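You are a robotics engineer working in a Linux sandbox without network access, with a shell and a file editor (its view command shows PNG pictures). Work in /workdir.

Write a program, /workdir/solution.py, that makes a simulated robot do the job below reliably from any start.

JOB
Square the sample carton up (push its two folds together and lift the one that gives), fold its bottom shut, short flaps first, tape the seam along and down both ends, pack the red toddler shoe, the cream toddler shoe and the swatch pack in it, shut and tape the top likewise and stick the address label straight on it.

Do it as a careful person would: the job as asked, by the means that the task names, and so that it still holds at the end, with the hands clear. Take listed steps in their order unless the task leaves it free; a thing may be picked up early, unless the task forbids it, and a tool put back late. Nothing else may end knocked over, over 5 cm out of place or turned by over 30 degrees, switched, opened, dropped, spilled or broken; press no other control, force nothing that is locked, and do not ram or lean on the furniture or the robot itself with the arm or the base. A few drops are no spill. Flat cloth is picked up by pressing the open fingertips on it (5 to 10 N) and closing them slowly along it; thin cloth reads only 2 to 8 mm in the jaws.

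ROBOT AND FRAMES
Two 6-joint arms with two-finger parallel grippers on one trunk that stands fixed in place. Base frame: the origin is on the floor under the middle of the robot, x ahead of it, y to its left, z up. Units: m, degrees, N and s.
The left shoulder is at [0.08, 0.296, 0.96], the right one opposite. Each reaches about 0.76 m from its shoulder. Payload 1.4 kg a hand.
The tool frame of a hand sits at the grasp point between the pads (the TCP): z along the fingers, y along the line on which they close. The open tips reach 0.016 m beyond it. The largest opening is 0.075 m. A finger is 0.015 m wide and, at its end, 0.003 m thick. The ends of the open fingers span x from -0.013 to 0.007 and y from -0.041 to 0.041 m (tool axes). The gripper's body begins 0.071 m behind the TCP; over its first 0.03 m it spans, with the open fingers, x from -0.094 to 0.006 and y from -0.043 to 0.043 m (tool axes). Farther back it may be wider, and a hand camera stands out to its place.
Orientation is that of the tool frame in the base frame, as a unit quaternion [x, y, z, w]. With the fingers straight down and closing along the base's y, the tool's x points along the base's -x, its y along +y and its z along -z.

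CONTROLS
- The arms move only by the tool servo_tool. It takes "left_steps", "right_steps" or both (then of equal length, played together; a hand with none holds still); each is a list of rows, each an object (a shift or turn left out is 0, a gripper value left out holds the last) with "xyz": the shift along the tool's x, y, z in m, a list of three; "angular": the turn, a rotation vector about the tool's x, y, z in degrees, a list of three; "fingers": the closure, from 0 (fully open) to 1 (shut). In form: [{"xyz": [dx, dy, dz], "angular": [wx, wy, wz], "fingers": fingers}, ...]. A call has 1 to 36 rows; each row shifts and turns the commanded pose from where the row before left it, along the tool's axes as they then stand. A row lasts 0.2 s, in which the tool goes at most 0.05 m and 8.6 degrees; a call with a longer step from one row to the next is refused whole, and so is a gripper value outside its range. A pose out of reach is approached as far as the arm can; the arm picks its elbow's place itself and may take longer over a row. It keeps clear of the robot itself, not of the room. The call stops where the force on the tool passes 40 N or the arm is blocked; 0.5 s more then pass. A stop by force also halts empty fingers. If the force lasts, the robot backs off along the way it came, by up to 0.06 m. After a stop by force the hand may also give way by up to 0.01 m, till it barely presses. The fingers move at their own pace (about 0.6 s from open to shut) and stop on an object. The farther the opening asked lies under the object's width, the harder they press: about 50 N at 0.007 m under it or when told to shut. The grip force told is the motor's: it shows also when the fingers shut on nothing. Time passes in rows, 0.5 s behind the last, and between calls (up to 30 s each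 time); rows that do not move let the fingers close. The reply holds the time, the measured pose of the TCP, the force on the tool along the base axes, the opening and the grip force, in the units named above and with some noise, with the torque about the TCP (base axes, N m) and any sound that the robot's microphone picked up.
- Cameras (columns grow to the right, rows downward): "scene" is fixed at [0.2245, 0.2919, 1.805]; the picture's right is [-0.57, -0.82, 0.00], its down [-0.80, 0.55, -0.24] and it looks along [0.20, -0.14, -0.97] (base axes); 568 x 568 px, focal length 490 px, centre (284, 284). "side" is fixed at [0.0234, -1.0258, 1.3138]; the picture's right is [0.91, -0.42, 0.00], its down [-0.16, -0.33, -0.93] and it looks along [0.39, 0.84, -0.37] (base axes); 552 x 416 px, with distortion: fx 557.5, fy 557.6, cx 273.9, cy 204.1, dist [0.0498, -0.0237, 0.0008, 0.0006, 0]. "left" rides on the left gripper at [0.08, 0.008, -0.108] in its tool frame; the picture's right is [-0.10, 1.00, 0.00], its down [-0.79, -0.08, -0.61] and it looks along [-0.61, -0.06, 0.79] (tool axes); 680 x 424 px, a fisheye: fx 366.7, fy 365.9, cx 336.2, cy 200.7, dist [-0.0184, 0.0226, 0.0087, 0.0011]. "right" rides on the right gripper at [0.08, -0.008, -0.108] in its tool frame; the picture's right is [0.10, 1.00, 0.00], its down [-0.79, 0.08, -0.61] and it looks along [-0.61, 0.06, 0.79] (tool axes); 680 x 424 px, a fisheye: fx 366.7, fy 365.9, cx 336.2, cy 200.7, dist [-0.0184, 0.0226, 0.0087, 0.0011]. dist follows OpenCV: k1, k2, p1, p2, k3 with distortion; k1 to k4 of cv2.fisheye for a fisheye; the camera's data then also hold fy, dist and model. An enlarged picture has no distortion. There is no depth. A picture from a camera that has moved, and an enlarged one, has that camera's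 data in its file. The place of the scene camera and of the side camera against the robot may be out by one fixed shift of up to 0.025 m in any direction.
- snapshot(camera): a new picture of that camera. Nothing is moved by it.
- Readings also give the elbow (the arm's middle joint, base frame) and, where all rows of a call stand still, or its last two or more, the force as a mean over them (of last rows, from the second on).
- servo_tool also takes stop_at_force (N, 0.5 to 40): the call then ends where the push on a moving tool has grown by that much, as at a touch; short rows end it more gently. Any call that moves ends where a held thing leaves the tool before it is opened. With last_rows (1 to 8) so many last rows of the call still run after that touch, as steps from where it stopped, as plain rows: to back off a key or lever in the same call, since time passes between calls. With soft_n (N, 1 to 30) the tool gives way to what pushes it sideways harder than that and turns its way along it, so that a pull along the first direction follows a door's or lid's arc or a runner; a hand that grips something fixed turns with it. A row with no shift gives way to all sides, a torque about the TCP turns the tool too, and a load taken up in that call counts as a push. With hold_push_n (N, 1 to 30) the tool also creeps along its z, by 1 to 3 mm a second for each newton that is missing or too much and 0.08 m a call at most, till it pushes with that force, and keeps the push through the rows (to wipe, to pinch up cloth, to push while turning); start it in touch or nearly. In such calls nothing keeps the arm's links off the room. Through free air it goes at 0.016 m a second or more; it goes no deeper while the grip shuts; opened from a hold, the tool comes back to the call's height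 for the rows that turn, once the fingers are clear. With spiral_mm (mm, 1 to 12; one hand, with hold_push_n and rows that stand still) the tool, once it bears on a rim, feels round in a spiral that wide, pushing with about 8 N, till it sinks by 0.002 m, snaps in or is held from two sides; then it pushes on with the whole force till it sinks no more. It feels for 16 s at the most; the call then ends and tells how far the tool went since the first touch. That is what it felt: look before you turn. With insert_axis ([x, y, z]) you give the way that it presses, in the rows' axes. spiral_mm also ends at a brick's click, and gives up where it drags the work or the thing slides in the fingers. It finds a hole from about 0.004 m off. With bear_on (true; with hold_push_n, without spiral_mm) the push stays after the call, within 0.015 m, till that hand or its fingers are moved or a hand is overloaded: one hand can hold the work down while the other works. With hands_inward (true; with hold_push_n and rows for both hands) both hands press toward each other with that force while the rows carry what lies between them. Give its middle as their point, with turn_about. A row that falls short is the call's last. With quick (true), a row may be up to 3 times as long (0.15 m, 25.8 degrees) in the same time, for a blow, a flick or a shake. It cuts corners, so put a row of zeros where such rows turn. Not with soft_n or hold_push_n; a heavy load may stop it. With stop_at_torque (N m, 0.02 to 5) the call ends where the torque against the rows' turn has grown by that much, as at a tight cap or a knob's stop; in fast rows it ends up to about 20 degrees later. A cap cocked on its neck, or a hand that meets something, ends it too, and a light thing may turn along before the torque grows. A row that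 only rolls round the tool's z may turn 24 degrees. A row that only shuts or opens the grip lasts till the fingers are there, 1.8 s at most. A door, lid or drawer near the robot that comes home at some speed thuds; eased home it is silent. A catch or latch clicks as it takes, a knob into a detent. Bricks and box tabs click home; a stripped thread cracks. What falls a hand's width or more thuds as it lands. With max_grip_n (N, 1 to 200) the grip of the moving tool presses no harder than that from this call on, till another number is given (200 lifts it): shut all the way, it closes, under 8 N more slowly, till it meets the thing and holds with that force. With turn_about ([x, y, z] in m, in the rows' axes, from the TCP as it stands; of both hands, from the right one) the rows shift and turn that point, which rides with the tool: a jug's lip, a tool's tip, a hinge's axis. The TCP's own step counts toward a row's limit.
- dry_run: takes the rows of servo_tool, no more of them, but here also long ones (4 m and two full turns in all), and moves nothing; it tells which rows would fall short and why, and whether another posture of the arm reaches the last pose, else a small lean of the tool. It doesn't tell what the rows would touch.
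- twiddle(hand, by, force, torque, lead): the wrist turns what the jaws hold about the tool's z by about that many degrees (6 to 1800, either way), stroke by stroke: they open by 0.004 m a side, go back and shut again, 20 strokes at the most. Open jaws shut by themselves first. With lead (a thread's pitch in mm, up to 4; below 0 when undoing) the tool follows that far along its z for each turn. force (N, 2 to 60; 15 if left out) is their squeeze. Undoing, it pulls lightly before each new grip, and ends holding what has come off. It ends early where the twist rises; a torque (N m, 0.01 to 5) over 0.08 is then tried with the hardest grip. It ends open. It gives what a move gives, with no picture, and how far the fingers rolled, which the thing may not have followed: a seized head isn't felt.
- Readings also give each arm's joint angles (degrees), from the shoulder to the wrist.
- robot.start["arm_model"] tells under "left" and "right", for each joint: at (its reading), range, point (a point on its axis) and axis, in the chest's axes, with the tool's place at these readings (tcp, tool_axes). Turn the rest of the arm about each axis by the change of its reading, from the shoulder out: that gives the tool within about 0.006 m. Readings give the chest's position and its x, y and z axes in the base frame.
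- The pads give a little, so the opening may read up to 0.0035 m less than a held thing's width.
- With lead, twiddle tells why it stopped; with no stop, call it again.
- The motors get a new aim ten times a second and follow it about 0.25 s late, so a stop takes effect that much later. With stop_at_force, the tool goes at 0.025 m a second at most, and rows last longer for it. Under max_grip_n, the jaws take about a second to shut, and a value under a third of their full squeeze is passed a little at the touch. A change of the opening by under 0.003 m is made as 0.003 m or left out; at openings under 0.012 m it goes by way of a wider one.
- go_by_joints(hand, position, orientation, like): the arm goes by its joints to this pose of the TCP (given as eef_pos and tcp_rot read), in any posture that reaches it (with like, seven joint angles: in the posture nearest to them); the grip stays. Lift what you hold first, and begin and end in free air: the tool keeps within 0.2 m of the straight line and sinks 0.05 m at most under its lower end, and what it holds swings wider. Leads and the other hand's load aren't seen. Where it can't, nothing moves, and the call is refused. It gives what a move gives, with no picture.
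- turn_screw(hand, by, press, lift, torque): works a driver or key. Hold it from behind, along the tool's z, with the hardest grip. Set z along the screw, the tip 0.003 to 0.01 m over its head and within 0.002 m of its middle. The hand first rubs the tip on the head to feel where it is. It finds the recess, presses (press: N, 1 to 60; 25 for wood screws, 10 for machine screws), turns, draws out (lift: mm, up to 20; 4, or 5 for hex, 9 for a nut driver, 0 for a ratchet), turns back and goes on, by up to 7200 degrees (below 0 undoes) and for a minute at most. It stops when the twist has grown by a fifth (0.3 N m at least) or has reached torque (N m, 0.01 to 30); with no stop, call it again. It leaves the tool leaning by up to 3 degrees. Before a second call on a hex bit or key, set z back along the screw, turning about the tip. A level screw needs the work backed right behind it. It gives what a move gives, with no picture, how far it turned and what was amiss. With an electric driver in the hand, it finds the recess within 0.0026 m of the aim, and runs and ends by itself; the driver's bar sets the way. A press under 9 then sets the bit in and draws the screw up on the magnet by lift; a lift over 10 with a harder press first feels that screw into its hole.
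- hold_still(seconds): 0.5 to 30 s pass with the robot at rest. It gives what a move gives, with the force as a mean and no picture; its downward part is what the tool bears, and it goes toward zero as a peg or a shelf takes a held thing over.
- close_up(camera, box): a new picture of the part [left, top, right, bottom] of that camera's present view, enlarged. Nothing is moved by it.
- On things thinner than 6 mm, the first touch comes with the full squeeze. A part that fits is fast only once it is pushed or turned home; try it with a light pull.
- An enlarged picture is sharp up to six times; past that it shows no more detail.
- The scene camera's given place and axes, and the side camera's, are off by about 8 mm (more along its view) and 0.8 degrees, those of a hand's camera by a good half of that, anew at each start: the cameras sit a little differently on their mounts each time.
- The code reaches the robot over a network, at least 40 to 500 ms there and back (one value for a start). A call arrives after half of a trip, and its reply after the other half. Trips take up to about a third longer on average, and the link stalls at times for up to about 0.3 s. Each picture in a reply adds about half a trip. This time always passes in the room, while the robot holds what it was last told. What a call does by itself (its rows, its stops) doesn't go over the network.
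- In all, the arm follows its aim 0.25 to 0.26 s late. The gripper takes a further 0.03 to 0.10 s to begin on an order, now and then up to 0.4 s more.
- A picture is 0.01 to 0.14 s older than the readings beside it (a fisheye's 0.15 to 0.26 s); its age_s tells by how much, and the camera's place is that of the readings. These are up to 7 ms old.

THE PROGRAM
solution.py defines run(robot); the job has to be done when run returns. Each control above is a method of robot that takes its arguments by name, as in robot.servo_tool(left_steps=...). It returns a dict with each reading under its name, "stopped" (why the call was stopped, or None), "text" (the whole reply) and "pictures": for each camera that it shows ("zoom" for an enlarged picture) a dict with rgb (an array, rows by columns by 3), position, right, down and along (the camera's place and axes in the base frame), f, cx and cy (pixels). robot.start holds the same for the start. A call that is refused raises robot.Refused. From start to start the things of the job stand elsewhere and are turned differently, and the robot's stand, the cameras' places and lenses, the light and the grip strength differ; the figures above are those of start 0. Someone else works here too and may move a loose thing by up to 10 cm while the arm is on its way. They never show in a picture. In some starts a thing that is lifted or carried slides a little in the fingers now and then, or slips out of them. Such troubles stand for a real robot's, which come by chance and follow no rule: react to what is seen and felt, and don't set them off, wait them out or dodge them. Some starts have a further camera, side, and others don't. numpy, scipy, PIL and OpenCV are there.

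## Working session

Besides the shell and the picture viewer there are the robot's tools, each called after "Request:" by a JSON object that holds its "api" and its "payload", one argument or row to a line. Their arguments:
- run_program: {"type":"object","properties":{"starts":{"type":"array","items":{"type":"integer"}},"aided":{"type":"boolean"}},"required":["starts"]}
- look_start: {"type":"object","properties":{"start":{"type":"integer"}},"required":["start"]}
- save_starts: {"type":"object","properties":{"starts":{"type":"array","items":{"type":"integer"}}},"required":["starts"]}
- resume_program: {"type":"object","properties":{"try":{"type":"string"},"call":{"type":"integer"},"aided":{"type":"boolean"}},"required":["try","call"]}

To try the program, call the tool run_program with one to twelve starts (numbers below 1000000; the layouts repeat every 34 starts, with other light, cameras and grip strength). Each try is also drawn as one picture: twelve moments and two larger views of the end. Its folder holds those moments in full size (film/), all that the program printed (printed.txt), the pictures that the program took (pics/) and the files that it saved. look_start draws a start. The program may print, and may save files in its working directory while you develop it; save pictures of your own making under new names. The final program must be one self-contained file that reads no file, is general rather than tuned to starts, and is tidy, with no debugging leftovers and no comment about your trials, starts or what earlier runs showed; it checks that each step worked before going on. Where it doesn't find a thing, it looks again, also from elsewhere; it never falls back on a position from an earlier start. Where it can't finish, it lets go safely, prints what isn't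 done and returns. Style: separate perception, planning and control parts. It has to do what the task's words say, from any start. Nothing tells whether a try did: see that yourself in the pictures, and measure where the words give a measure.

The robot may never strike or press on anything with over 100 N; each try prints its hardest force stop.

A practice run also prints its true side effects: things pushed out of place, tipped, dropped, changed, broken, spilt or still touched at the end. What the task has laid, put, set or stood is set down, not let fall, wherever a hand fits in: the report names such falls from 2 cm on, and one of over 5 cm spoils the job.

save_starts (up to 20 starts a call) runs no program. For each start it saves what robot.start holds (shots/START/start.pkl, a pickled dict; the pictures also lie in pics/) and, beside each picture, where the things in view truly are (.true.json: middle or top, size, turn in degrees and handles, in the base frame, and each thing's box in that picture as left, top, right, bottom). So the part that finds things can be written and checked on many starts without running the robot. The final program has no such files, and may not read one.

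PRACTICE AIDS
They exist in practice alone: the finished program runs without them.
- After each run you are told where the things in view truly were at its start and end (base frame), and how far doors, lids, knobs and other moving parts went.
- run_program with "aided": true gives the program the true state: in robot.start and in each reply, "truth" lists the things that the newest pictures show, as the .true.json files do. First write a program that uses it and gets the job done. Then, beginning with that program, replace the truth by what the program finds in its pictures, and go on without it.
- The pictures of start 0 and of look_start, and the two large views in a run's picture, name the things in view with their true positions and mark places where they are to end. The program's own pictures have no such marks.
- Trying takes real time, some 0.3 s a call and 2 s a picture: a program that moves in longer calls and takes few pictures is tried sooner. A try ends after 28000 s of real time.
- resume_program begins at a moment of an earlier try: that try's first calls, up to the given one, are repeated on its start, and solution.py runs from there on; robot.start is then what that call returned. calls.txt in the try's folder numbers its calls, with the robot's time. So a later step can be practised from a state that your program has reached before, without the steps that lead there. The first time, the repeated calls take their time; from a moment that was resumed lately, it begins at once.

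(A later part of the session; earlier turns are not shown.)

```bash
cd /workdir && sed -n 1,330p src/c_planning.py
```

```text
# ======================================================================================================
# PLANNING
# ======================================================================================================

# --- Room for the arms ---

FINGER_BALLS = np.array([(x, side * y, z, radius) for x, y, z, radius in (
    (-0.003, 0, 0.008, 0.005), (0, 0.002, -0.02, 0.006), (-0.035, 0.003, -0.02, 0.006),
    (-0.002, 0.008, -0.055, 0.01), (-0.065, 0.008, -0.055, 0.01)) for side in (1, -1)])
HAND_BALLS = np.array([(x, y, -0.087, 0.016) for x in (-0.08, -0.044, -0.008) for y in (-0.029, 0.029)]
                      + [(-0.044, 0, -0.13, 0.033), (-0.044, 0, -0.17, 0.04), (0.04, 0, -0.122, 0.012), (0.092, 0, -0.124, 0.024)])
NO_BALLS = np.zeros((0, 4))
TRUNK = Box(np.array([-0.03, 0, 0.8]), EYE, (0.15, 0.42, 0.1))
UNSEEN_THINGS = Box(np.array([0.55, 0, TABLE]), EYE, (0.35, 0.7, 0.08))
WORK_DEPTH = 0.42
JOINT_MARGIN, CLEARANCE = 7, 0.014
FINGERS_DOWN = np.array([[0, -1, 0], [-1, 0, 0], [0, 0, -1.0]])


def arm_balls(hand, joints, opening, load=NO_BALLS):
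    """Balls (x, y, z, radius) round an arm, from its fingertips to its shoulder, and round what it holds."""
    tcp, axes, elbow, forearm_end = forward(hand, joints)
    local = np.vstack([FINGER_BALLS, HAND_BALLS, load])
    spread = np.r_[np.resize((0.5, -0.5), len(FINGER_BALLS)), np.zeros(len(local) - len(FINGER_BALLS))][:, None] * LEFTWARD
    tool = tcp[..., None, :] + (local[:, :3] + np.asarray(opening)[..., None, None] * spread) @ np.swapaxes(axes, -1, -2)
    links = [elbow + (forearm_end - elbow) * share for share in (1, 0.8, 0.6, 0.4, 0.2, 0)]
    links += [elbow + (arm_base(hand) - elbow) * share for share in (0.25, 0.5, 0.75, 1)]
    centres = np.concatenate([tool, np.stack(links, -2)], -2)
    return np.concatenate([centres, np.broadcast_to(np.r_[local[:, 3], [0.042] * len(links)], centres.shape[:-1])[..., None]], -1)


def gap_to_boxes(balls, boxes):
    return np.min([(box.distance(balls[..., :3]) - balls[..., 3]).min(-1) for box in boxes] + [np.ones(balls.shape[:-2])], axis=0)


def gap_between(first, second):
    apart = np.linalg.norm(first[..., :, None, :3] - second[..., None, :, :3], axis=-1)
    return (apart - first[..., :, None, 3] - second[..., None, :, 3]).min((-1, -2), initial=1)


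def gap_to_robot_and_table(balls):
    outer = balls[..., len(FINGER_BALLS):-9, :]
    return np.min([(outer[..., 2] - outer[..., 3]).min(-1) - TABLE, gap_to_boxes(outer, [TRUNK]) - 0.01,
                   gap_between(balls[..., :-9, :], balls[..., -4:, :]) - 0.015], axis=0)


@dataclass
class Bench:
    """What stands on the table, and the table's front edge as (slope, offset)."""
    edge: tuple
    things: dict

    def boxes(self, *but):
        slope, offset = self.edge
        back = Placed(np.array([offset, 0, TABLE]), -heading_of((1, slope))).block((WORK_DEPTH, 1), (-0.3, 0.1), 0, 0.15)
        return [back] + [box for name, thing in self.things.items() if name not in but for box in thing.boxes()]

    def room_for(self, carton):
        """How far the carton keeps from the other things, and its footing from the table's edge."""
        flat = isinstance(carton, FlatCarton)
        length, width = (carton.HALF, HEIGHT / 2) if flat else (LENGTH / 2, HEIGHT / 2 if carton.lying else WIDTH / 2)
        footing = carton.block((-length, length), (-width, width), 0, 0).corners()
        width += FLAP * (flat or carton.lying)
        outline = edge_points([carton.block((-length, length), (-width, width), 0.02, 0.02)])
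        beyond = footing[:, 0] - np.polyval(self.edge, footing[:, 1])
        return [beyond.min(), min(box.distance(outline).min() for box in self.boxes()) + (0.006 if flat else -0.01)]


@dataclass
class Stroke:
    """The phases of a piece of work, each with the hands' paths.

    All of a hand but its first `bare` balls keeps off the boxes of the `work`, with a margin that is smaller by `snug`.
    """
    phases: dict
    work: list = ()
    bare: int = len(FINGER_BALLS)
    snug: float = 0.0
    load: np.ndarray = field(default_factory=NO_BALLS.copy)
    gaps: list = ()
    result: object = None
    place: object = None
    strain: float = 0.0
    cost: float = 0.0

    @property
    def sound(self):
        return self.strain < 0.8

    def tracks(self):
        """Each hand's aims through all phases, in step."""
        tracks = {hand: [] for paths in self.phases.values() for hand in paths}
        for paths in self.phases.values():
            count = max(len(path) for path in paths.values())
            for hand, track in tracks.items():
                path = paths.get(hand) or track[-1:] or next(later[hand][:1] for later in self.phases.values() if hand in later)
                track += path + path[-1:] * (count - len(path))
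        return tracks

    def strains(self, boxes):
        """For each aim and each limit: 0 while the margin is kept, 1 at the limit."""
        slacks, gaps, arms = [], [self.gaps], []
        for hand, track in self.tracks().items():
            joints, slack = inverse(hand, np.array([aim.tcp for aim in track]), np.array([aim.axes for aim in track]))
            balls = arm_balls(hand, joints, [aim.opening for aim in track], self.load if hand == 'left' else NO_BALLS)
            own = np.concatenate([balls[:, :len(FINGER_BALLS) + len(HAND_BALLS)], balls[:, -10:]], axis=1)
            slacks.append(slack)
            gaps += [gap_to_boxes(own, boxes), gap_to_boxes(own[:, self.bare:], self.work) + self.snug, gap_to_robot_and_table(own)]
            arms.append(balls)
        if len(arms) == 2:
            gaps.append(gap_between(*arms) - 0.004)
        return np.concatenate([1 - np.concatenate(slacks) / JOINT_MARGIN, 1 - np.concatenate(gaps) / CLEARANCE]).clip(0)


def tune(build, place, bench, movable=False, but=(), **ranges):
    """The stroke build(place, **values) that best keeps its margins.

    Each range is (low, liked, high) or (low, liked, high, weight). With `movable`, the place is sought too.
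    """
    if movable:
        ranges.update(dx=(-0.15, 0, 0.15), dy=(-0.15, 0, 0.15), turned=(-50, 0, 50))
    low, liked, high, weight = np.array([(*span, 1)[:4] for span in ranges.values()], float).T
    boxes = bench.boxes(*but)

    def stroke_for(x):
        values = dict(zip(ranges, low + x * (high - low)))
        spot = place.moved(values.pop('dx'), values.pop('dy'), values.pop('turned')) if movable else place
        stroke = build(spot, **values)
        return replace(stroke, place=spot, gaps=[*stroke.gaps, *(bench.room_for(spot) if movable else ())])

    start = np.clip((liked - low) / (high - low), 0.005, 0.995)
    best = least_squares(lambda x: np.r_[stroke_for(x).strains(boxes), weight * (x - start)], start,
                         bounds=(0, 1), max_nfev=22, ftol=0.01, xtol=0.002)
    stroke = stroke_for(best.x)
    return replace(stroke, strain=stroke.strains(boxes).max(), cost=best.cost)


def cheapest(strokes):
    return min(strokes, key=lambda stroke: stroke.cost)


def best_place(plan, carton, bench):
    """Where the carton should stand for a plan, with the stroke that goes with it."""
    return cheapest(plan(carton.moved(0, 0, wrap(heading - carton.heading)), bench, movable=True)
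                    for heading in (np.clip(carton.heading, -100, -80), -115, -62))


def find_route(hand, start, goal, opening, load, boxes, other):
    """A way in joint angles that keeps off the boxes and the other arm's balls, and by how much it fails to."""
    shares = np.linspace(0, 1, 31)
    blend = np.array([np.interp(shares, (0, 1 / 3, 2 / 3, 1), row) for row in np.eye(4)]).T
    reach = np.array([1, 1, 0.8, 0.6, 0.5, 0.4])

    def gaps(joints):
        balls = arm_balls(hand, joints, opening, load)
        return np.min([gap_to_boxes(balls[..., :-4, :], boxes), gap_between(balls, other), gap_to_robot_and_table(balls),
                       balls[..., 0, 2] - TABLE, np.linalg.norm((balls[..., -10, :3] - arm_base(hand))[..., :2], axis=-1) - 0.08], axis=0)

    ends = gaps(np.array([start, goal])) - 0.002

    def rate(knots):
        ways = blend @ knots
        away = [np.linalg.norm((ways - end) * reach, axis=-1) for end in (start, goal)]
        found = gaps(ways)
        lack = (np.minimum(np.minimum(ends[0] + away[0] / 1500, ends[1] + away[1] / 1500), 0.025) - found).clip(0)
        length = np.linalg.norm(np.diff(knots, axis=1) * reach, axis=(1, 2))
        return lack.sum(-1) * 3000 + length, lack.max(-1), (min(0.004, *ends) - found.min(-1)).clip(0)

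    random = np.random.default_rng(0)
    tries = np.linspace(start, goal, 4)[None]
    for spread in (12, 25, 40, 12, 40, 25, 12, 40, 25, 12, 6, 6, 0):
        costs, lacks, fails = rate(tries)
        best = costs.argmin()
        if lacks[best] < 0.004 or not spread:
            return blend @ tries[best], fails[best]
        tries = np.repeat(tries[best][None], 30, axis=0)
        noise = spread * (random.normal(size=(29, 1, 6)) + random.normal(size=(29, 2, 6)) / 2) * random.uniform(size=(29, 1, 6))
        tries[1:, 1:3] = (tries[1:, 1:3] + noise).clip(JOINT_LOW + (30, 50, 5, 5, 5, 5), JOINT_HIGH - (60, 5, 5, 5, 5, 5))


def aim_of(hand, joints, like):
    tcp, axes, _, _ = forward(hand, joints)
    return replace(like, point=tcp + axes @ like.at, axes=axes)


def aside(hand, swing):
    """The hand drawn back beside its shoulder, swung outward by so much."""
    return aim_of(hand, np.array([-swing, -8, 100, 76, 90, -40]), Aim(ZERO, EYE))


def hand_axes(place, hand, pitch=0.0, lean=0.0, roll=0.0):
    """Fingers down at the work: pitched away from the robot, the hand leant to its own side, its camera rolled outward."""
    side = SIDE[hand]
    return place.axes @ turn(AHEAD, pitch) @ turn(LEFTWARD, -side * lean) @ yaw(-side * roll) @ FINGERS_DOWN


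def both(aim, *keys, hands=tuple(SIDE)):
    return {hand: [aim(hand, *key) for key in keys] for hand in hands}


def of_hand(hand, left, right):
    return left if hand == 'left' else right


# --- The flat carton ---

def plan_sight(flat, bench, pitch, lean, roll):
    """Both hands' cameras look at the flat carton."""
    def build(place, distance, apart, nearer, **angles):
        def aim(hand):
            axes = hand_axes(place, hand, *(angles[f'{hand}_{name}'] for name in ('pitch', 'lean', 'roll')))
            sight = np.array([0.08, 0, -0.108]) + distance * np.array([-0.42, 0, 0.91])
            return Aim(place.spot(-SIDE[hand] * apart, -nearer, TABLE), axes, FULL_OPENING, at=sight)

        return Stroke({'come': both(aim, ())}, [place.block((-0.5, 0.5), (-0.3, 0.3), 0, 0.08), place.block((0, 0), (-1, 1), 0, 1)], 0)

    angles = {f'{hand}_{name}': (angle - 25, angle, angle + 25, 2) for hand in SIDE
              for name, angle in (('pitch', pitch), ('lean', lean), ('roll', roll))}
    return tune(build, Placed(flat.centre, -90), bench, distance=(0.24, 0.32, 0.36), apart=(0, 0.04, 0.12), nearer=(-0.06, 0, 0.1), **angles)


def plan_drag(flat, bench, goal):
    """Two fingertips press on the flat carton and slide it toward the goal."""
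    def build(flat, share, line, apart, nearer, pitch, lean):
        def state(part):
            return flat.moved(*(goal.centre - flat.centre)[:2] * part * share, (goal.heading - flat.heading) * part * share)

        def aim(hand, part, height, force):
            grip = Placed(state(part).centre, line + state(part).heading - state(0.5).heading)
            axes = hand_axes(Placed(ZERO, -90), hand, pitch, lean)
            return Aim(grip.spot(-SIDE[hand] * apart, -nearer, TABLE + height), axes, push=-UP * force)

        phases = {'come': both(aim, (0, 0.1, 0), (0, 0.025, 0)),
                  'work': both(aim, (0, 0.008, 0), *[(part, 0.008, 3) for part in np.linspace(0, 1, 7)], (1, 0.008, 0)),
                  'go': both(aim, (1, 0.1, 0))}
        return Stroke(phases, result=state(1))

    return tune(build, flat, bench, share=(0.3, 1, 1, 3), line=(-130, -90, -50), apart=(0.07, 0.11, 0.115),
                nearer=(-0.02, 0, 0.02), pitch=(-10, 10, 35), lean=(0, 15, 35))


def plan_square(flat, bench, movable=False):
    """The left tip stops the fold that stays down; the right one lifts the other and takes the tube past square."""
    face = np.array([0, 0.008, -0.016])

    def build(flat, pitch, lean, across, slide):
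        along = flat.along

        def aim(hand, x, z, lean, push=ZERO, at=TIPS):
            axes = turn(flat.across, -SIDE[hand] * lean) @ hand_axes(flat, hand, pitch)
            return Aim(flat.spot(x - flat.HALF, across, TABLE + z), axes, push=push, at=at)

        def pair(*rows):
            return {'left': [left for left, _ in rows], 'right': [right for _, right in rows]}

        def beside(z, push=ZERO):
            return aim('left', -0.011, z, 0, push), aim('right', 0.425, z, 0, push)

        def squeeze(force, z, up):
            return aim('left', 0.005, 0, lean, along * force - UP * 2), aim('right', 0.418, z, 0, UP * up - along * force)

        def rise(angle, force, inward=0, outward=lean, at=TIPS):
            c, s = cos_sin(angle)
            push = (along + UP * WIDTH * s / (LENGTH + WIDTH * c)) * force
            shift, climb = (slide * min(angle - 55, 35) / 35, 0.015) if at is face and angle >= 55 else (0, 0)
            x, z = (0.242, 0.007) if at is face else (0.246, -0.004)
            return (aim('left', 0.005 + shift + climb * c / s, climb, outward, push),
                    aim('right', x + shift + WIDTH * c, z + WIDTH * s, -inward, -push, at))

        def over(angle, inward, press, pull=1.1):
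            c, s = cos_sin(angle + 2)
            push = (UP * c - along * s) * pull - (along * c + UP * s) * press
            return aim('right', 0.242 + slide + WIDTH * c, 0.007 + WIDTH * s, -inward, push, face)

        back = over(110, 15, 0, 0)
        away = aim('left', slide - 0.17, 0.16, 20)
        phases = {
            'come': pair(beside(0.13), beside(0.07), beside(0.045), beside(0.015)),
            'touch': pair(beside(0, -UP * 2)),
            'close': pair(squeeze(6, 0, -2)),
            'lift': pair(squeeze(10, 0, 0), squeeze(10, 0.02, 2)),
            'press': pair(*[squeeze(force, 0.02, 1) for force in (16, 20, 24, 28)]),
            'raise': pair(rise(14, 22), rise(20, 17), rise(30, 12)),
            'open': pair(rise(42, 7), rise(55, 3), rise(70, 2), rise(80, 1.5), *[rise(angle, 0) for angle in (60, 40, 25, 15)]),
            'regrip': {'left': [aim('left', -0.001, 0, lean)],
                       'right': [rise(15, 0)[1].shifted(along * 0.015), rise(20, 0, at=face)[1].shifted(along * 0.016)]},
            'erect': pair(*[rise(*row, at=face) for row in ((22, 3), (35, 2.5), (48, 2), (55, 1.5, 5), (65, 1.5, 12),
                                                            (78, 1.5, 22, 28), (90, 1.5, 32, 35), (97, 1.5, 35, 38))]),
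            'bear': {'right': [over(95, 35, 3)]},
            'yield': {'left': [aim('left', slide - 0.025, 0.04, 38), away]},
            'overbend': {'right': [over(110, 35, 2), over(125, 30, 1.5), over(140, 20, 1), over(150, 15, 0.5)]},
            'ease': {'right': [over(140, 15, 0), over(125, 15, 0), over(110, 15, 0)]},
            'go': {'right': [back.shifted(UP * 0.07 + along * 0.03)]}}
        landing = np.array([(*path[2].point, 0.012) for path in phases['come'].values()])[:, None]
        return Stroke(phases, bench.things['gun'].boxes(), bare=0, snug=0.014, gaps=gap_to_boxes(landing, bench.boxes()),
                      result=Carton(flat.spot(LENGTH / 2 + slide - flat.HALF, 0, TABLE), flat.heading, lying=True))

    return tune(build, flat, bench, movable, ['gun'], pitch=(0, 10, 32, 2), lean=(21, 24, 27, 2), across=(-0.025, 0, 0.025),
                slide=(0.09, 0.12, 0.13))


# --- Moving the squared carton ---

def plan_tip(carton, bench, goal, movable=False):
    """Both hands squeeze the end walls and turn the carton's near side up; it comes down close to the goal."""
    def build(carton, first, short, left_lean, right_lean, goal_x, goal_y, goal_turn):
        after = replace(carton.tipped(), centre=goal.centre, heading=goal.heading).moved(goal_x, goal_y, goal_turn)
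        start, end = carton.balance_point, after.balance_point
        low, high = start[2] - TABLE, end[2] - TABLE

        def aim(hand, angle, lift, gap, force, ease=0):
            c, s = cos_sin(angle)
            share = min(1, angle / (90 - short))
            frame = Placed(ZERO, carton.heading + (after.heading - carton.heading) * share)
            rest = cos_sin(max(angle, 90 - short))
            pin = start + (end + after.across * (low * rest[1] - high * rest[0] - low) - start) * share
            inward = frame.along * SIDE[hand]
            axes = hand_axes(frame, hand, first - (90 - short) * share + ease, of_hand(hand, left_lean, right_lean))
            return Aim(at_height(pin, TABLE + low * c + high * s + lift) - inward * (LENGTH / 2 + 0.005 + gap), axes, push=inward * force)

        phases = {'come': both(aim, (0, 0.08, 0.045, 0, -15), (0, 0, 0.02, 0)),
                  'squeeze': both(aim, (0, 0, 0, 0), (0, 0, 0, 11)),
                  'work': both(aim, *[(angle, 0.025, 0, 11) for angle in np.linspace(0, 90 - short, 7)],
                               *[(90 - short * part, -0.004, 0, 11) for part in (1, 0.5, 0)]),
                  'ease': both(aim, (90, 0, 0, 0), (90, 0, 0.025, 0)),
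                  'go': both(aim, (90, 0.04, 0.05, 0, 15))}
        return Stroke(phases, gaps=bench.room_for(after), result=after)

    return tune(build, carton, bench, movable, first=(45, 67, 85), short=(0, 2, 22, 1.5), left_lean=(15, 42, 52), right_lean=(15, 42, 52),
```

```bash
cd /workdir && sed -n 330,620p src/c_planning.py
```

```text
    return tune(build, carton, bench, movable, first=(45, 67, 85), short=(0, 2, 22, 1.5), left_lean=(15, 42, 52), right_lean=(15, 42, 52),
                goal_x=(-0.08, 0, 0.08, 2), goal_y=(-0.08, 0, 0.08, 2), goal_turn=(-30, 0, 30, 2))


def plan_shift(carton, bench, goal):
    """Both hands squeeze two opposite walls and take the carton toward the goal, as far round as they can."""
    def build(carton, quarters, most, share, **angles):
        half = (WIDTH if quarters % 2 else LENGTH) / 2 + 0.006
        height = carton.middle[2] if carton.lying else carton.rim - 0.028
        lift = 0.012 if carton.lower == OPEN else 0.003

        def state(part):
            return carton.moved(*(goal.centre - carton.centre)[:2] * part, most * part * share)

        def aim(hand, part, up, gap, force):
            frame = Placed(state(part).centre, state(part).heading + 90 * quarters)
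            lean = angles[hand + '_lean'] * (1 - part) + angles[hand + '_last_lean'] * part
            return Aim(frame.spot(-SIDE[hand] * (half + gap), 0, height + up), hand_axes(frame, hand, angles[hand + '_pitch'], lean),
                       push=frame.along * SIDE[hand] * force)

        phases = {'come': both(aim, (0, 0.04, 0.035, 0), (0, 0, 0.02, 0)),
                  'squeeze': both(aim, (0, 0, 0, 0), (0, 0, 0, 7)),
                  'work': both(aim, *[(part, lift, 0, 7) for part in np.linspace(0, 1, 9)], (1, -0.002, 0, 7)),
                  'ease': both(aim, (1, 0, 0, 0), (1, 0, 0.02, 0)),
                  'go': both(aim, (1, 0.04, 0.035, 0))}
        return Stroke(phases, result=state(1))

    least = 12 if carton.upper == SHUT else 24
    angles = {f'{hand}_{name}': span for hand in SIDE for name, span in (
        ('pitch', (-35, 10, 55, 0.5)), ('lean', (least, 30, 55, 0.5)), ('last_lean', (least, 30, 55, 0.5)))}
    whole, strokes = goal.heading - carton.heading, []
    for quarters in range(0, 4, 2 if carton.lying else 1):
        line = wrap(carton.heading + 90 * quarters + 75) - 75
        if abs(line + 75) < (90 if carton.lying else 62):
            most = np.clip(line + whole, min(line, -135), max(line, -20)) - line
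            stroke = tune(partial(build, quarters=quarters, most=most), carton, bench, share=(0, 1, 1, 3), **angles)
            strokes.append(replace(stroke, cost=stroke.cost + abs(goal.heading - stroke.result.heading) / 15))
    return cheapest(strokes)


# --- Flaps ---

OUTER_CORNER = np.array([0.005, 0, 0.016])
LONG_FLAP_FORCES = ((0, 0), (3, 3), (8, 5.5), (15, 8), (30, 8.5), (45, 8), (60, 7), (75, 6.5), (90, 7))


def on_flap(carton, outward, angle, radius, gap):
    """A point over an upper flap, given the way that its wall faces, and the direction that folds the flap."""
    short = abs(outward @ carton.along) > 0.5
    c, s = cos_sin(angle)
    crease = at_height(carton.centre + outward * (LENGTH if short else WIDTH) / 2, carton.rim - BOARD * short)
    folding = -UP * s - outward * c
    return crease + (UP * c - outward * s) * radius - folding * gap, folding


def plan_short_flaps(carton, bench, bend, movable=False):
    """Each hand folds the short flap at its end, by `bend` degrees."""
    def build(carton, left_pitch, right_pitch, lean, across, radius):
        def aim(hand, angle, force, gap=0.004, out=0):
            point, folding = on_flap(carton, -SIDE[hand] * carton.along, angle, radius + out, gap)
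            leaning = np.interp(angle, (0, 90, 135, 160), (42, lean, 15, 8))
            axes = hand_axes(carton, hand, of_hand(hand, left_pitch, right_pitch), leaning, 90)
            return Aim(point + carton.across * across, axes, push=folding * force, at=OUTER_CORNER)

        rest = 0.6 * bend
        phases = {'come': both(aim, (0, 0, 0.055, 0.005), (0, 0, 0.025)),
                  'work': both(aim, *[(angle, min(angle / 15, 3 + angle / 100)) for angle in np.linspace(0, bend, 9)]),
                  'ease': both(aim, (0.85 * bend, 3), (0.7 * bend, 1), (0.55 * bend, 0)),
                  'go': both(aim, (0.55 * bend, 0, 0.04, -0.015), (25, 0, 0.05, 0.025))}
        return Stroke(phases, replace(carton, upper=(170, 0)).boxes(), result=replace(carton, upper=(rest, 0)))

    return tune(build, carton, bench, movable, left_pitch=(-5, 8, 30), right_pitch=(-5, 8, 30), lean=(22, 26, 36),
                across=(-0.03, 0, 0.04), radius=(0.045, 0.055, 0.06))


def long_flap_aim(carton, hand, pitch, lean, along, angle, force, gap=0.006, radius=0.065):
    """The left hand works the near long flap and the right hand the far one."""
    point, folding = on_flap(carton, -SIDE[hand] * carton.across, angle, radius, gap)
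    axes = hand_axes(carton, hand, pitch - angle / 12, lean, 90)
    return Aim(point - SIDE[hand] * carton.along * along, axes, push=folding * force)


def plan_long_flaps(carton, bench, movable=False):
    """Both long flaps are folded at once over short flaps that stay down by themselves."""
    def build(carton, left_pitch, right_pitch, left_lean, right_lean, along):
        def aim(hand, *key):
            return long_flap_aim(carton, hand, of_hand(hand, left_pitch, right_pitch), of_hand(hand, left_lean, right_lean), along, *key)

        phases = {'come': both(aim, (0, 0, 0.03, 0.1), (0, 0, 0.025, 0.062)),
                  'work': both(aim, *LONG_FLAP_FORCES),
                  'ease': both(aim, (75, 2), (50, 0), (30, 0)),
                  'go': both(aim, (20, 0, 0.01, 0.085))}
        return Stroke(phases, result=replace(carton, upper=(90, 50)))

    return tune(build, carton, bench, movable, left_pitch=(10, 30, 40), right_pitch=(0, 12, 28, 2), left_lean=(30, 42, 50),
                right_lean=(25, 42, 50), along=(0, 0.01, 0.02, 2))


def plan_straddle(carton, bench, movable=False):
    """For short flaps that spring up: the open hands take the far flap between their fingers, so that the lower tips
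    hold the short flaps down while the upper fingers fold it; then the right hand keeps it down and the left folds the near one."""
    def build(carton, pitch, lean, along, near_pitch):
        def astride(hand, angle, force, opening=FULL_OPENING, pitch=pitch, gap=0.0, back=0.0):
            axes = hand_axes(carton, hand, pitch, lean, 90)
            upper_tip = np.array([0, np.sign(axes[2, 1]) * opening / 2, 0.016])
            height = opening * cos_sin(pitch)[1] - 0.004 * (angle < 70)
            if angle < pitch:
                point, folding = on_flap(carton, carton.across, angle, FLAP, BOARD + gap)
                down = turn(carton.along, pitch) @ -UP
                point = point + down * (carton.rim + height - point[2]) / down[2]
            else:
                point, folding = on_flap(carton, carton.across, angle, 0.064, BOARD)
            point = point - SIDE[hand] * carton.along * along - axes[:, 2] * back
            return Aim(point, axes, opening, folding * force - UP * 2 * (0 < angle < 70 and not back), upper_tip)

        def aim(hand, *key):
            return long_flap_aim(carton, hand, *of_hand(hand, (near_pitch, 42, 0), (22, lean, along)), *key)

        last = (60, 4, 0.054)
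        phases = {'come': both(astride, (0, 0, FULL_OPENING, pitch, 0.022, 0.075), (0, 0, FULL_OPENING, pitch, 0.018, 0.045)),
                  'work': both(astride, (0, 0, FULL_OPENING, pitch, 0.012, 0.02), (1, 0, FULL_OPENING, pitch, 0.008),
                               (3, 1.5), (8, 3), (15, 4), (30, 4.5), (48, 4.5, 0.07), last),
                  'take over': {'right': [astride('right', 68, 7, 0.04)], 'left': [astride('left', 60, 0, 0.054, back=0.005)]},
                  'hold': {'right': [astride('right', 80, 8, 0.015, 30), aim('right', 90, 12)],
                           'left': [astride('left', 60, 0, 0.054, back=0.01).shifted(UP * 0.02 + carton.across * 0.01)]},
                  'cross': {'left': [astride('left', 60, 0, 0.054, back=0.01).shifted(UP * 0.09, opening=0), aim('left', 0, 0, 0.03, 0.115),
                                     aim('left', 0, 0, 0.03, 0.062)]},
                  'fold': both(aim, *LONG_FLAP_FORCES, hands=['left']),
                  'ease': both(aim, (90, 6), (75, 2), (50, 0), (30, 0)),
                  'go': both(aim, (20, 0, 0.01, 0.085))}
        phases['fold']['right'] = [replace(aim('right', 90, 0), push=-UP * 13 - 0.6 * at_height(left.push, 0)) for left in phases['fold']['left']]
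        return Stroke(phases, result=replace(carton, upper=(88, 48)))

    return tune(build, carton, bench, movable, pitch=(36, 41, 46), lean=(26, 34, 44), along=(0.055, 0.062, 0.072), near_pitch=(10, 28, 40))


# --- Taping ---

@dataclass(frozen=True)
class Hold:
    """Where the middle and the axes of a held thing lie in the tool's frame."""
    middle: np.ndarray
    axes: np.ndarray

    @staticmethod
    def at(point, tilt):
        """The hold of a tool that grips this point of the thing from above, its fingers tilted toward the thing's x."""
        tool = turn(LEFTWARD, -tilt) @ np.diag([-1.0, 1, -1])
        return Hold(-tool.T @ point, tool.T)

    def balls(self, balls):
        balls = np.array(balls, float)
        return np.column_stack([self.middle + balls[:, :3] @ self.axes.T, balls[:, 3]])

    def aim(self, point, axes, of=ZERO, **more):
        """The aim that brings the thing's point `of` there and gives the thing these axes."""
        return Aim(point, axes @ self.axes.T, at=self.middle + self.axes @ of, **more)


GUN_GRIP = np.array([-0.06, Gun.HANDLE[1], -0.002])
GUN_BALLS = [(*Gun.ROLL, 0.06), (*Gun.ROLLER + (0, 0, 0.016), 0.014), (*Gun.ROLLER - (0, 0, 0.016), 0.014),
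             (0.105, -0.025, 0, 0.032), (-0.14, Gun.HANDLE[1], 0, 0.02), (-0.1, Gun.HANDLE[1], 0, 0.02)]


def gun_aim(hold, point, axes, of=ZERO, borne=1.0, **more):
    return hold.aim(point, axes, of, weight=Gun.WEIGHT * borne, weight_at=hold.middle + hold.axes @ Gun.WEIGHT_AT, **more)


def gun_phases(gun, hold):
    """Taking the gun from its place and laying it back."""
    def path(*keys, opening=0):
        return {'left': [gun_aim(hold, gun.middle + UP * up, gun.axes, borne=borne, opening=opening) for up, borne in keys]}

    return {'reach': path((0.12, 0), (0.05, 0), opening=0.05), 'grasp': path((0, 0), opening=0.05),
            'lift': path((0.016, 1), (0.12, 1)), 'lower': path((0.12, 1), (0.015, 1)), 'lay': path((0.006, 0.75), (0, 0)),
            'leave': path((0.12, 0), opening=0.05)}


def tape_phases(carton, hold, top_angle, leg_angle, lean, along):
    """The right hand holds the flaps down; the roller runs from past the seam's middle to the left end and down the wall."""
    out = -carton.along

    def holder(up, opening, force, against=0):
        return Aim(carton.spot(along, 0, carton.top + up), hand_axes(carton, 'right', 0, lean, 90), opening, out * against - UP * force)

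    def roller(run, up, angle, push=ZERO):
        c, s = cos_sin(angle)
        head, side = -UP * c - out * s, UP * s - out * c
        return gun_aim(hold, carton.spot(-run, 0, carton.top + up), np.column_stack([head, side, np.cross(head, side)]), Gun.ROLLER, push=push)

    radius = Gun.ROLLER_RADIUS
    wall = LENGTH / 2 + BOARD + radius
    return {'come': {'right': [holder(0.09, FULL_OPENING, 0), holder(0.055, FULL_OPENING, 0)]},
            'hold': {'right': [holder(0.03, FULL_OPENING, 0), holder(0.015, 0.064, 7), holder(0.002, 0.056, 15)]},
            'over': {'left': [roller(0.03, 0.07, top_angle + 4), roller(-0.02, 0.035, top_angle)]},
            'press': {'left': [roller(-0.02, radius, top_angle), roller(-0.02, radius, top_angle, -UP * 8)]},
            'seam': {'left': [roller(run, radius, top_angle, -UP * 8) for run in (0.045, 0.112)]},
            'round': {'left': [roller(0.112, radius + 0.002, top_angle), roller(wall + 0.012, radius + 0.002, leg_angle),
                               roller(wall + 0.012, -0.012, leg_angle), roller(wall, -0.012, leg_angle)]},
            'lean': {'left': [roller(wall, -0.012, leg_angle, -out * 8)], 'right': [holder(0.002, 0.056, 17, 5)]},
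            'leg': {'left': [roller(wall, -depth, leg_angle, -out * 8) for depth in (0.03, 0.05, 0.07)]},
            'ease': {'left': [roller(wall, -0.07, leg_angle)], 'right': [holder(0.002, 0.056, 15)]},
            'cut': {'left': [roller(wall + 0.02, -0.06, leg_angle), roller(0.26, -0.04, leg_angle + 6)]},
            'go': {'left': [roller(0.25, 0.03, leg_angle + 8)]},
            'release': {'right': [holder(0.002, 0.056, 0), holder(0.05, 0.056, 0)]}}


def plan_tape(carton, bench, movable=False):
    """Its result is the hold of the gun and the maker of the taping phases for any carton and hold."""
    def build(carton, tilt, **values):
        hold, maker = Hold.at(GUN_GRIP, tilt), partial(tape_phases, **values)
        phases = {**maker(carton, hold), **gun_phases(bench.things['gun'], hold)}
        return Stroke(phases, replace(carton, upper=SHUT).boxes(), load=hold.balls(GUN_BALLS), result=(hold, maker))

    return tune(build, carton, bench, movable, ['gun'], tilt=(18, 21, 38, 2), top_angle=(42, 62, 76), leg_angle=(45, 62, 76),
                lean=(20, 38, 48), along=(0.07, 0.085, 0.1))


# --- Packing ---

def plan_pack(carton, bench, name, spot, movable=False):
    """Takes a thing by its sides and sets it down lengthwise in the carton, at spot = (along, across)."""
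    def build(carton, thing, tilt, lean, grip, level):
        length, _, height = thing.SIZE
        hold = Hold.at(np.array([grip, 0, max(0.004, 0.021 - height / 2)]), tilt)
        middle = at_height(thing.centre, TABLE + height / 2 + 0.03 * abs(cos_sin(lean)[1]))
        taken = hold.aim(middle, thing.axes @ turn(AHEAD, lean), opening=FULL_OPENING)
        upward = unit(UP - taken.axes[:, 2])

        def inside(up, opening=0.0):
            along = np.interp(up, (0.008, 0.03, 0.125, 0.155), (spot[0], spot[0] - 0.004, spot[0] - 0.004, spot[0] - 0.035))
            across = spot[1] * np.interp(up, (0.06, 0.12), (1, 0.3))
            axes = carton.axes @ turn(LEFTWARD, np.interp(up, (0.125, 0.2), (0, -level)))
            return hold.aim(carton.spot(along, across, TABLE + 2 * BOARD + height / 2 + up), axes, opening=opening)

        clear = 0.205 + length / 2 * cos_sin(level)[1]
        phases = {'come': [taken.shifted(upward * 0.1), taken.shifted(upward * 0.06)],
                  'grasp': [taken.shifted(upward * 0.025), taken],
                  'lift': [taken.shifted(UP * 0.02, opening=0), taken.shifted(upward * 0.1, opening=0)],
                  'over': [inside(clear)],
                  'lower': [inside(up) for up in (0.155, 0.125, 0.095, 0.06, 0.03, 0.008)],
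                  'set': [inside(0)],
                  'go': [inside(up, thing.GRIPPED + 0.014) for up in (0.005, 0.03, 0.06, 0.125, 0.155, 0.2)]}
        load = hold.balls([(x, 0, 0, height / 2 + 0.008) for x in np.linspace(-1, 1, 4) * (length / 2 - 0.015)])
        return Stroke({phase: {'left': path} for phase, path in phases.items()}, carton.boxes(), load=load, result=hold, snug=0.006)

    return cheapest(tune(partial(build, thing=bench.things[name].moved(0, 0, flip)), carton, bench, movable, [name], tilt=(5, 20, 45),
                         lean=(-35, 0, 35, 4), grip=(-0.024, 0, 0.02), level=(0, 0, 25)) for flip in (0, 180))


# --- The label ---

PINCH = np.array([-0.003, 0, 0.012])


def plan_label(carton, bench, movable=False):
    """The right hand pinches the label's free end and lays it along the near flap; the left one pins and presses it."""
    label = bench.things['label']

    def build(carton, flip, skew, dip, last_dip, along, pitch, lean):
        laid = Label(carton.spot(along, -0.038, carton.top + 0.002), carton.heading)

        def pinch(label, dip, back, up, opening=0.0, force=0):
            c, s = cos_sin(dip)
            way = yaw(skew) @ -label.along
            point = label.spot(0.045, 0.026 * cos_sin(skew)[1], label.centre[2] + up) - way * back
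            return Aim(point, tool_axes(way * c - UP * s, y=UP * flip), opening, -UP * force, PINCH)

        def press(along, up, force=0, opening=0.0):
            axes = hand_axes(carton, 'left', 0 if opening else pitch, lean, 90)
            return Aim(laid.spot(along, 0, laid.centre[2] + up), axes, opening, -UP * force, OUTER_CORNER)

        phases = {'come': {'right': [pinch(label, dip, 0.028, 0.05, 0.03), pinch(label, dip, 0.03, 0, 0.03)]},
                  'grasp': {'right': [pinch(label, dip, 0, 0, 0.03)]},
                  'peel': {'right': [pinch(label, dip, 0, up).shifted(label.along * out)
                                     for up, out in ((0.015, 0.01), (0.04, 0.025), (0.11, 0.02))]},
                  'over': {'right': [pinch(laid, dip, 0, 0.09), pinch(laid, dip, 0, 0.045)]},
                  'lay': {'right': [pinch(laid, last_dip, 0, 0.025), pinch(laid, last_dip, 0, 0.008)]},
                  'touch': {'right': [pinch(laid, last_dip, 0, 0.003, force=2)]},
                  'near': {'left': [press(-0.01, 0.06), press(-0.005, 0.025)]},
                  'pin': {'left': [press(-0.005, 0), press(-0.005, 0, 6)]},
                  'go': {'right': [pinch(laid, last_dip, back, up, 0.011) for back, up in ((0, 0.008), (0.035, 0.008), (0.09, 0.05))]},
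                  'dab': {'left': [press(-0.005, 0), press(-0.005, 0.015)]
                          + [press(along, up, force, 0.04) for along in (-0.022, -0.045, 0, 0.022, 0.045)
                             for up, force in ((0.015, 0), (0, 0), (0, 8), (0, 8), (0, 0), (0.015, 0))]}}
        work = replace(carton, upper=SHUT).boxes() + label.boxes()[1:]
        return Stroke(phases, work, 6, result=laid)

    return cheapest(tune(partial(build, flip=flip), carton, bench, movable, ['label'], skew=skews, dip=(8, 15, 42, 2), last_dip=(20, 30, 42),
                         along=(-0.01, 0, 0.045), pitch=(0, 10, 30), lean=(15, 35, 45))
                    for flip, skews in ((1, (-90, 0, 40)), (1, (-100, -70, -30)), (-1, (-40, 60, 100))))
```

```bash
cd /workdir && cat src/d_control.py dev/h.py
```

```text
# ======================================================================================================
# CONTROL
# ======================================================================================================

JOINT_FRICTION = np.array([0.33, 0.9, 0.85, 0.85, 0.8, 0.85])
JOINT_STIFFNESS = np.radians([80, 80, 80, 10, 10, 10.0])
ROWS_PER_CALL, ROW_SHIFT, ROW_TURN = 36, 0.049, 8.5


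class Blocked(Trouble):
    """A move ended before its last row."""


class Arms:
    """Drives the soft arms: each command leads its aim by what joint friction, pushes and loads take away."""

    def __init__(self, robot):
        self.robot = robot
        self.reading = robot.start
        self.heard = ''
        self.error = {hand: (np.zeros(6), ZERO) for hand in SIDE}
        self.command, self.doubt, self.sense, self.aim = {}, {}, {}, {}
        for hand in SIDE:
            self.aim[hand] = Aim(ZERO, EYE, self.opening(hand))
            self._restart(hand)

    def read_pose(self, hand):
        return np.array(self.reading[hand + '_eef_pos']), Rotation.from_quat(self.reading[hand + '_tcp_rot']).as_matrix()

    def pose(self, hand):
        """Pose of the tool, with the measured error of the readings taken out."""
        offsets, shift = self.error[hand]
        tcp, axes, _, _ = forward(hand, self.joints(hand) + offsets)
        return tcp + shift, axes

    def point(self, hand):
        """Where the aimed point of the tool has got to."""
        tcp, axes = self.pose(hand)
        return tcp + axes @ self.aim[hand].at

    def lag(self, hand):
        return self.aim[hand].point - self.point(hand)

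    def joints(self, hand):
        return np.delete(self.reading[hand + '_joint angles'], 2)

    def true_joints(self, hand):
        """The joint angles with which a flawless arm would have the tool's pose."""
        return inverse(hand, *self.pose(hand))[0]

    def correct(self, error):
        """Takes up each arm's measured joint offsets and shift."""
        self.error = error
        for hand in SIDE:
            tcp, axes = self.pose(hand)
            self.aim[hand] = Aim(tcp, axes, self.aim[hand].opening, at=ZERO)

    def opening(self, hand):
        return self.reading[hand + '_grip_width']

    def wait(self, seconds):
        self.reading = self.robot.hold_still(seconds=seconds)

    def grip(self, hand, opening, force=200):
        self.aim[hand] = replace(self.aim[hand], opening=opening)
        self.reading = self.robot.servo_tool(**{hand + '_steps': [{'fingers': 1 - opening / FULL_OPENING}]}, max_grip_n=force)

    def settle(self, *hands):
        """Takes out what free hands still lack of their aims."""
        for _ in range(2):
            late = [hand for hand in hands if np.linalg.norm(self.lag(hand)) > 0.0025]
            for hand in late:
                self.doubt[hand] += 3
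            if late:
                self.move({hand: [self.aim[hand]] for hand in late})

    def work(self, paths, step=0.012, swing=5):
        """Moves hands that are in touch with something."""
        self.move(paths, step, swing, free=False)

    def move(self, paths, step=0.03, swing=7, free=True):
        """Takes the hands through their lists of aims in step with each other."""
        fine = self._sample(paths, step, swing)
        leads = {hand: self._lead(hand, aims, free) for hand, aims in fine.items()}
        rows = self._rows(fine, leads)
        self.heard = ''
        for first in range(0, len(next(iter(rows.values()))), ROWS_PER_CALL):
            self._send({hand: steps[first:first + ROWS_PER_CALL] for hand, steps in rows.items()})
        for hand, (commands, expected, sense) in leads.items():
            joints = commands[-1]
            self.aim[hand], self.sense[hand] = fine[hand][-1], sense
            self.doubt[hand] += 0.25
            if free:
                trust = self.doubt[hand] / (self.doubt[hand] + 1)
                self.doubt[hand] *= 1 - trust
                joints = joints + trust * np.clip(self.joints(hand) - expected, -2.5, 2.5)
            self.command[hand] = forward(hand, joints)[:2]

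    def _restart(self, hand):
        """Takes up the place where the hand stands as its command."""
        tcp, axes = self.pose(hand)
        self.command[hand], self.doubt[hand], self.sense[hand] = self.read_pose(hand), 9.0, np.zeros(6)
        self.aim[hand] = replace(self.aim[hand], point=tcp + axes @ self.aim[hand].at, axes=axes, push=ZERO)

    def _sample(self, paths, step, swing):
        fine = {hand: [self.aim[hand]] for hand in paths}
        for index in range(max(len(path) for path in paths.values())):
            legs = {hand: (fine[hand][-1], path[min(index, len(path) - 1)]) for hand, path in paths.items()}
            count = max(max(np.linalg.norm(goal.tcp - start.tcp) / step, angle_between(start.axes, goal.axes) / swing,
                            np.linalg.norm(goal.push - start.push) / 4, abs(goal.weight - start.weight) / 0.5, 1)
                        for start, goal in legs.values())
            count = math.ceil(count - 1e-3)
            for hand, (start, goal) in legs.items():
                fine[hand] += [start.toward(goal, (row + 1) / count) for row in range(count)]
        return fine

    def _lead(self, hand, aims, free):
        """Joint commands for the aims, where the joints should then end, and which way each last turned."""
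        offsets, shift = self.error[hand]
        wanted = inverse(hand, np.array([aim.tcp - shift for aim in aims]), np.array([aim.axes for aim in aims]))[0] - offsets
        wanted = wanted.clip(JOINT_LOW + 1, JOINT_HIGH - 1)
        expected, sense, commands = self.joints(hand) if free else wanted[0], self.sense[hand], []
        for index, aim in enumerate(aims):
            change = wanted[max(index, 1)] - expected
            moving = np.abs(change) > (0.12 if free else 0.03)
            sense = np.where(moving, np.sign(change), sense)
            if index:
                expected = np.where(moving, wanted[index], expected)
            lift = UP * aim.weight
            wrench = np.r_[aim.push + lift, np.cross(aim.axes @ aim.at, aim.push) + np.cross(aim.axes @ aim.weight_at, lift)]
            give = jacobian(hand, wanted[index]).T @ wrench / JOINT_STIFFNESS if wrench.any() else 0
            commands.append(np.clip(expected + JOINT_FRICTION * sense + give, JOINT_LOW + 0.3, JOINT_HIGH - 0.3))
        return np.array(commands), expected, sense

    def _rows(self, fine, leads):
        poses = {hand: list(zip(*forward(hand, lead[0])[:2])) for hand, lead in leads.items()}
        last = {hand: self.command[hand] for hand in fine}
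        rows = {hand: [] for hand in fine}
        for index in range(len(next(iter(fine.values())))):
            legs = {hand: (*last[hand], *poses[hand][index]) for hand in fine}
            count = math.ceil(max(max(np.linalg.norm(p1 - p0) / ROW_SHIFT, angle_between(r0, r1) / ROW_TURN, 1)
                                  for p0, r0, p1, r1 in legs.values()))
            for (hand, (p0, r0, p1, r1)), part in itertools.product(legs.items(), range(1, count + 1)):
                tcp, axes = p0 + (p1 - p0) * part / count, slerp(r0, r1, part / count)
                back = last[hand][1].T
                rows[hand].append({'xyz': (back @ (tcp - last[hand][0])).tolist(), 'angular': rotvec(back @ axes).tolist(),
                                   'fingers': float(np.clip(1 - fine[hand][index].opening / FULL_OPENING, 0, 1))})
                last[hand] = tcp, axes
        return {hand: steps + [{'xyz': [0, 0, 0]}] for hand, steps in rows.items()}

    def _send(self, rows):
        self.reading = self.robot.servo_tool(**{hand + '_steps': steps for hand, steps in rows.items()})
        text = self.reading['text']
        self.heard += ' '.join(line for line in text.splitlines() if 'heard' in line)
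        reason = self.reading['stopped'] or next((line for line in text.splitlines() if 'out of reach' in line), None)
        if reason:
            for hand in SIDE if self.reading['stopped'] else rows:
                self._restart(hand)
            raise Blocked(reason)


# ---------------- dev harness ----------------
import sys as _sys, pickle as _pk, time as _time, traceback as _tb, os as _os
np.set_printoptions(precision=3, suppress=True, linewidth=200)
_logf = None
def _p(*a):
    print(*a, file=_logf, flush=True)
class _Rec:
    def __init__(s, robot, calls):
        s._r = robot; s.Refused = robot.Refused; s._f = open('log.pkl', 'wb'); s.calls = calls; s.start = robot.start; s.T = {}; s.fresh = set(); s.npic = 0; s.time = 0
        s._note(robot.start); _pk.dump(('start', {'call': calls}, s._code(robot.start)), s._f)
    def _note(s, r):
        s.time = r.get('time', s.time); s.fresh = set()
        for t in r.get('truth') or []:
            n = t['name']
            if n == 'toddler shoe': n = 'red shoe' if t['size'][2] < 0.0445 else 'cream shoe'
            n = n.replace('sample carton ', ''); s.T[n] = t; s.fresh.add(n)
    @staticmethod
    def _code(r): return {**r, 'pictures': {k: {**p, 'rgb': cv2.imencode('.png', np.asarray(p['rgb'], np.uint8))[1]} for k, p in r.get('pictures', {}).items()}}
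    def __getattr__(s, name):
        def call(**kw):
            r = getattr(s._r, name)(**kw); s.calls += 1; s._note(r); _pk.dump((name, kw, s._code(r)), s._f); s._f.flush()
            if r.get('pictures'): _p('   pic', s.calls, name, kw['camera'])
            return r
        return call
def _true_carton(T, fresh):
    th = [abs(o - T[k]['now']) for k, o in (('right wall', 0), ('left wall', 0), ('back wall', 180)) if k in fresh]
    def fit(t):
        c, s = cos_sin(t); u = np.array([c, 0, s]); n = np.array([-s, 0, c]); A = []; B = []
        mid = {'front': np.zeros(3), 'left': np.array([-.12, 0, .0018]) + .085 * u + .0018 * n, 'right': np.array([.12, 0, .0018]) + .085 * u - .0018 * n, 'back': .17 * u + [0, 0, .0036]}
        for k, m in mid.items():
            if k + ' wall' in fresh: A.append(m); B.append(T[k + ' wall']['centre'])
            for e, sg in (('bottom', -1), ('top', 1)):
                if f'{k} {e} flap' in fresh: A.append(m + LEFTWARD * sg * (.0505 if k in ('front', 'back') else .0468)); B.append(T[f'{k} {e} flap']['pivot'])
        if len(A) < 3: return None
        A = np.array(A); B = np.array(B); R, e = Rotation.align_vectors(B - B.mean(0), A - A.mean(0)); R = R.as_matrix()
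        return e, B.mean(0) + R @ (.085 * u + [0, 0, .0018] - A.mean(0)), R, t
    return fit(th[0] if th else 90)
def _mm(v): return '[' + ' '.join('%d' % round(x * 1000) for x in v) + ']'
def _state(r):
    c = _true_carton(r.T, r.fresh); g = lambda k: '%d' % r.T[k]['now'] if k in r.fresh else '-'
    return ('c%s h%d t%d w%d ' % (_mm(c[1]), heading_of(c[2][:, 0]), math.degrees(math.asin(np.clip(c[2][2, 1], -1, 1))), c[3]) if c else '') + ' '.join(e[0] + ':' + ','.join(g(f'{k} {e} flap') for k in ('left', 'right', 'front', 'back')) for e in ('bottom', 'top'))
_TRUE = {'gun': ('red tape gun', Gun, 0, 360), 'label': ('address label', Label, -90, 360), 'red shoe': ('red shoe', Shoe, 0, 180), 'cream shoe': ('cream shoe', Shoe, 0, 180), 'swatch pack': ('swatch pack', Swatch, 0, 180)}
def _hook(r, job):
    G = globals(); move = Arms.move
    def move2(self, paths, *a, **k):
        f = _sys._getframe(1); tag = []
        while f and len(tag) < 3:
            if isinstance(f.f_locals.get('self'), Job) or f.f_code.co_name == 'settle': tag.append(f.f_code.co_name)
            ph = f.f_locals.get('phases') or getattr(f.f_locals.get('stroke'), 'phases', None)
            if isinstance(ph, dict):
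                tag += [n.upper() for n, p in ph.items() if p is paths or n == f.f_locals.get('name')]; break
            f = f.f_back
        try: move(self, paths, *a, **k)
        finally:
            _p('%3d %4ds %-24s' % (r.calls, r.time, '.'.join(tag)), ' '.join('%s%s%s' % (h[0], _mm(self.lag(h)), 'f%d' % np.linalg.norm(self.aim[h].push) if self.aim[h].push.any() else '') for h in paths), _state(r), ' '.join(w for w in self.heard.replace(',', ' ').split() if w.isalpha()))
    Arms.move = move2
    grip = Arms.grip
    def grip2(self, hand, opening, *a):
        if SHOTS and not opening: r.snapshot(camera=hand)
        grip(self, hand, opening, *a); tcp, R = self.pose(hand)
        n = min((n for n in r.T if n in [v[0] for v in _TRUE.values()]), key=lambda n: np.linalg.norm(tcp - r.T[n]['centre']), default=None)
        _p('%3d grip %s %.3f -> %.4f' % (r.calls, hand, opening, self.opening(hand)), n and (n, n in r.fresh, 'in tool', _mm((r.T[n]['centre'] - tcp) @ R), 'at', _mm(r.T[n]['centre']), r.T[n]['yaw'], r.T[n]['tilt']))
    Arms.grip = grip2
    def diff(tag, f, t, per):
        bad = f is None or t is not None and (np.linalg.norm((f.centre - t.centre)[:2]) > .014 or abs(wrap(f.heading - t.heading, per)) > 8)
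        _p('   SEE', tag, 'NONE' if f is None else '%s %.1f' % (_mm(f.centre[:2]), f.heading), 'err %s %.1f' % (_mm((f.centre - t.centre)[:2]), wrap(f.heading - t.heading, per)) if f and t else '', 'shear %.0f' % f.shear if getattr(f, 'shear', 0) else '', 'BAD' * bool(bad and f))
        return bad
    def finder(name, fn):
        def find(look):
            f = fn(look); k, C, o, per = _TRUE[name]; t = C(np.array(r.T[k]['centre']), r.T[k]['yaw'] + o) if k in r.T else None
            if t and not f and not (look.view.shows(look.view.project(t.centre)) and look.at(look.hidden, [t.centre])[0] < .5): return f
            return t if diff(name, f, t, per) and HELP and t else f
        return find
    for n in FINDERS: FINDERS[n] = finder(n, FINDERS[n])
    fc = G['find_carton']
    def fc2(look, e, *a):
        t0 = _time.process_time(); f = fc(look, e, *a); c = _true_carton(r.T, r.fresh)
        t = c and replace(e, centre=c[1], heading=e.heading + wrap(heading_of(c[2][:, 0]) - e.heading, 180))
        free = look.hidden[look.view.silhouette(e.boxes())].mean() < .05
        return t if diff('carton %.1fs' % (_time.process_time() - t0), f, t, 180) and HELP and t and (f or free) else f
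    G['find_carton'] = fc2
    ready = Job.ready
    def ready2(self, plan):
        s = ready(self, plan); _p('   PLAN strain %.2f' % s.strain); return s
    Job.ready = ready2
    fr = G['find_route']
    def fr2(*a):
        t0 = _time.process_time(); w = fr(*a)
        if w[1] > .002: _p('   ROUTE', a[0], 'fails by %.3f %.1fs' % (w[1], _time.process_time() - t0))
        return w
    G['find_route'] = fr2
    solve = Calibration.solve
    def solve2(self):
        a = solve(self); c = _true_carton(r.T, r.fresh); _p('   CAL %.2f' % a, _mm(self.scene_error[0]), {h: (o.round(1), _mm(s)) for h, (o, s) in self.arm_error.items()}, c and _mm((self.flat.centre - c[1])[:2])); return a
    Calibration.solve = solve2
_CLASSES = {c.__name__: c for c in (Arms, Eyes, Bench, Aim, View, Carton, FlatCarton, Gun, Shoe, Swatch, Label, Hold, Placed, Box, Job, Look)}
def run(robot):
    global _logf
    _logf = open('trace.txt', 'w'); r = _Rec(robot, int(RES[1]) if RES else 0); first = 0
    class P(_pk.Pickler):
        def persistent_id(s, o): return 'robot' if o is r else o.__name__ if isinstance(o, type) and _CLASSES.get(o.__name__) is o else None
    class U(_pk.Unpickler):
        def persistent_load(s, i): return r if i == 'robot' else _CLASSES[i]
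    if RES: first, job, r.T = U(open(f'/workdir/runs/{RES[0]}/ck{RES[1]}.pkl', 'rb')).load()
    else: job = Job(r)
    _hook(r, job); t0 = _time.time()
    for i, (name, step) in list(enumerate(job.steps()))[first:STOP]:
        job.arms.reading = {k: v for k, v in job.arms.reading.items() if k != 'pictures'}; job.eyes.scene.rgb = job.eyes.scene.rgb[..., :0]
        P(open(f'ck{r.calls}.pkl', 'wb')).dump((i, job, r.T)); _p(f'=== {i} {name} (call {r.calls}, real {_time.time() - t0:.0f}s)')
        try: job.attempt(step) if RETRY else step()
        except Exception as e:
            _p(_tb.format_exc()[-900:] if not isinstance(e, Trouble) else 'TROUBLE %s' % e); print('FAILED', i, name, repr(e)[:200]); r.snapshot(camera='scene'); return
    print('done', r.time)
```

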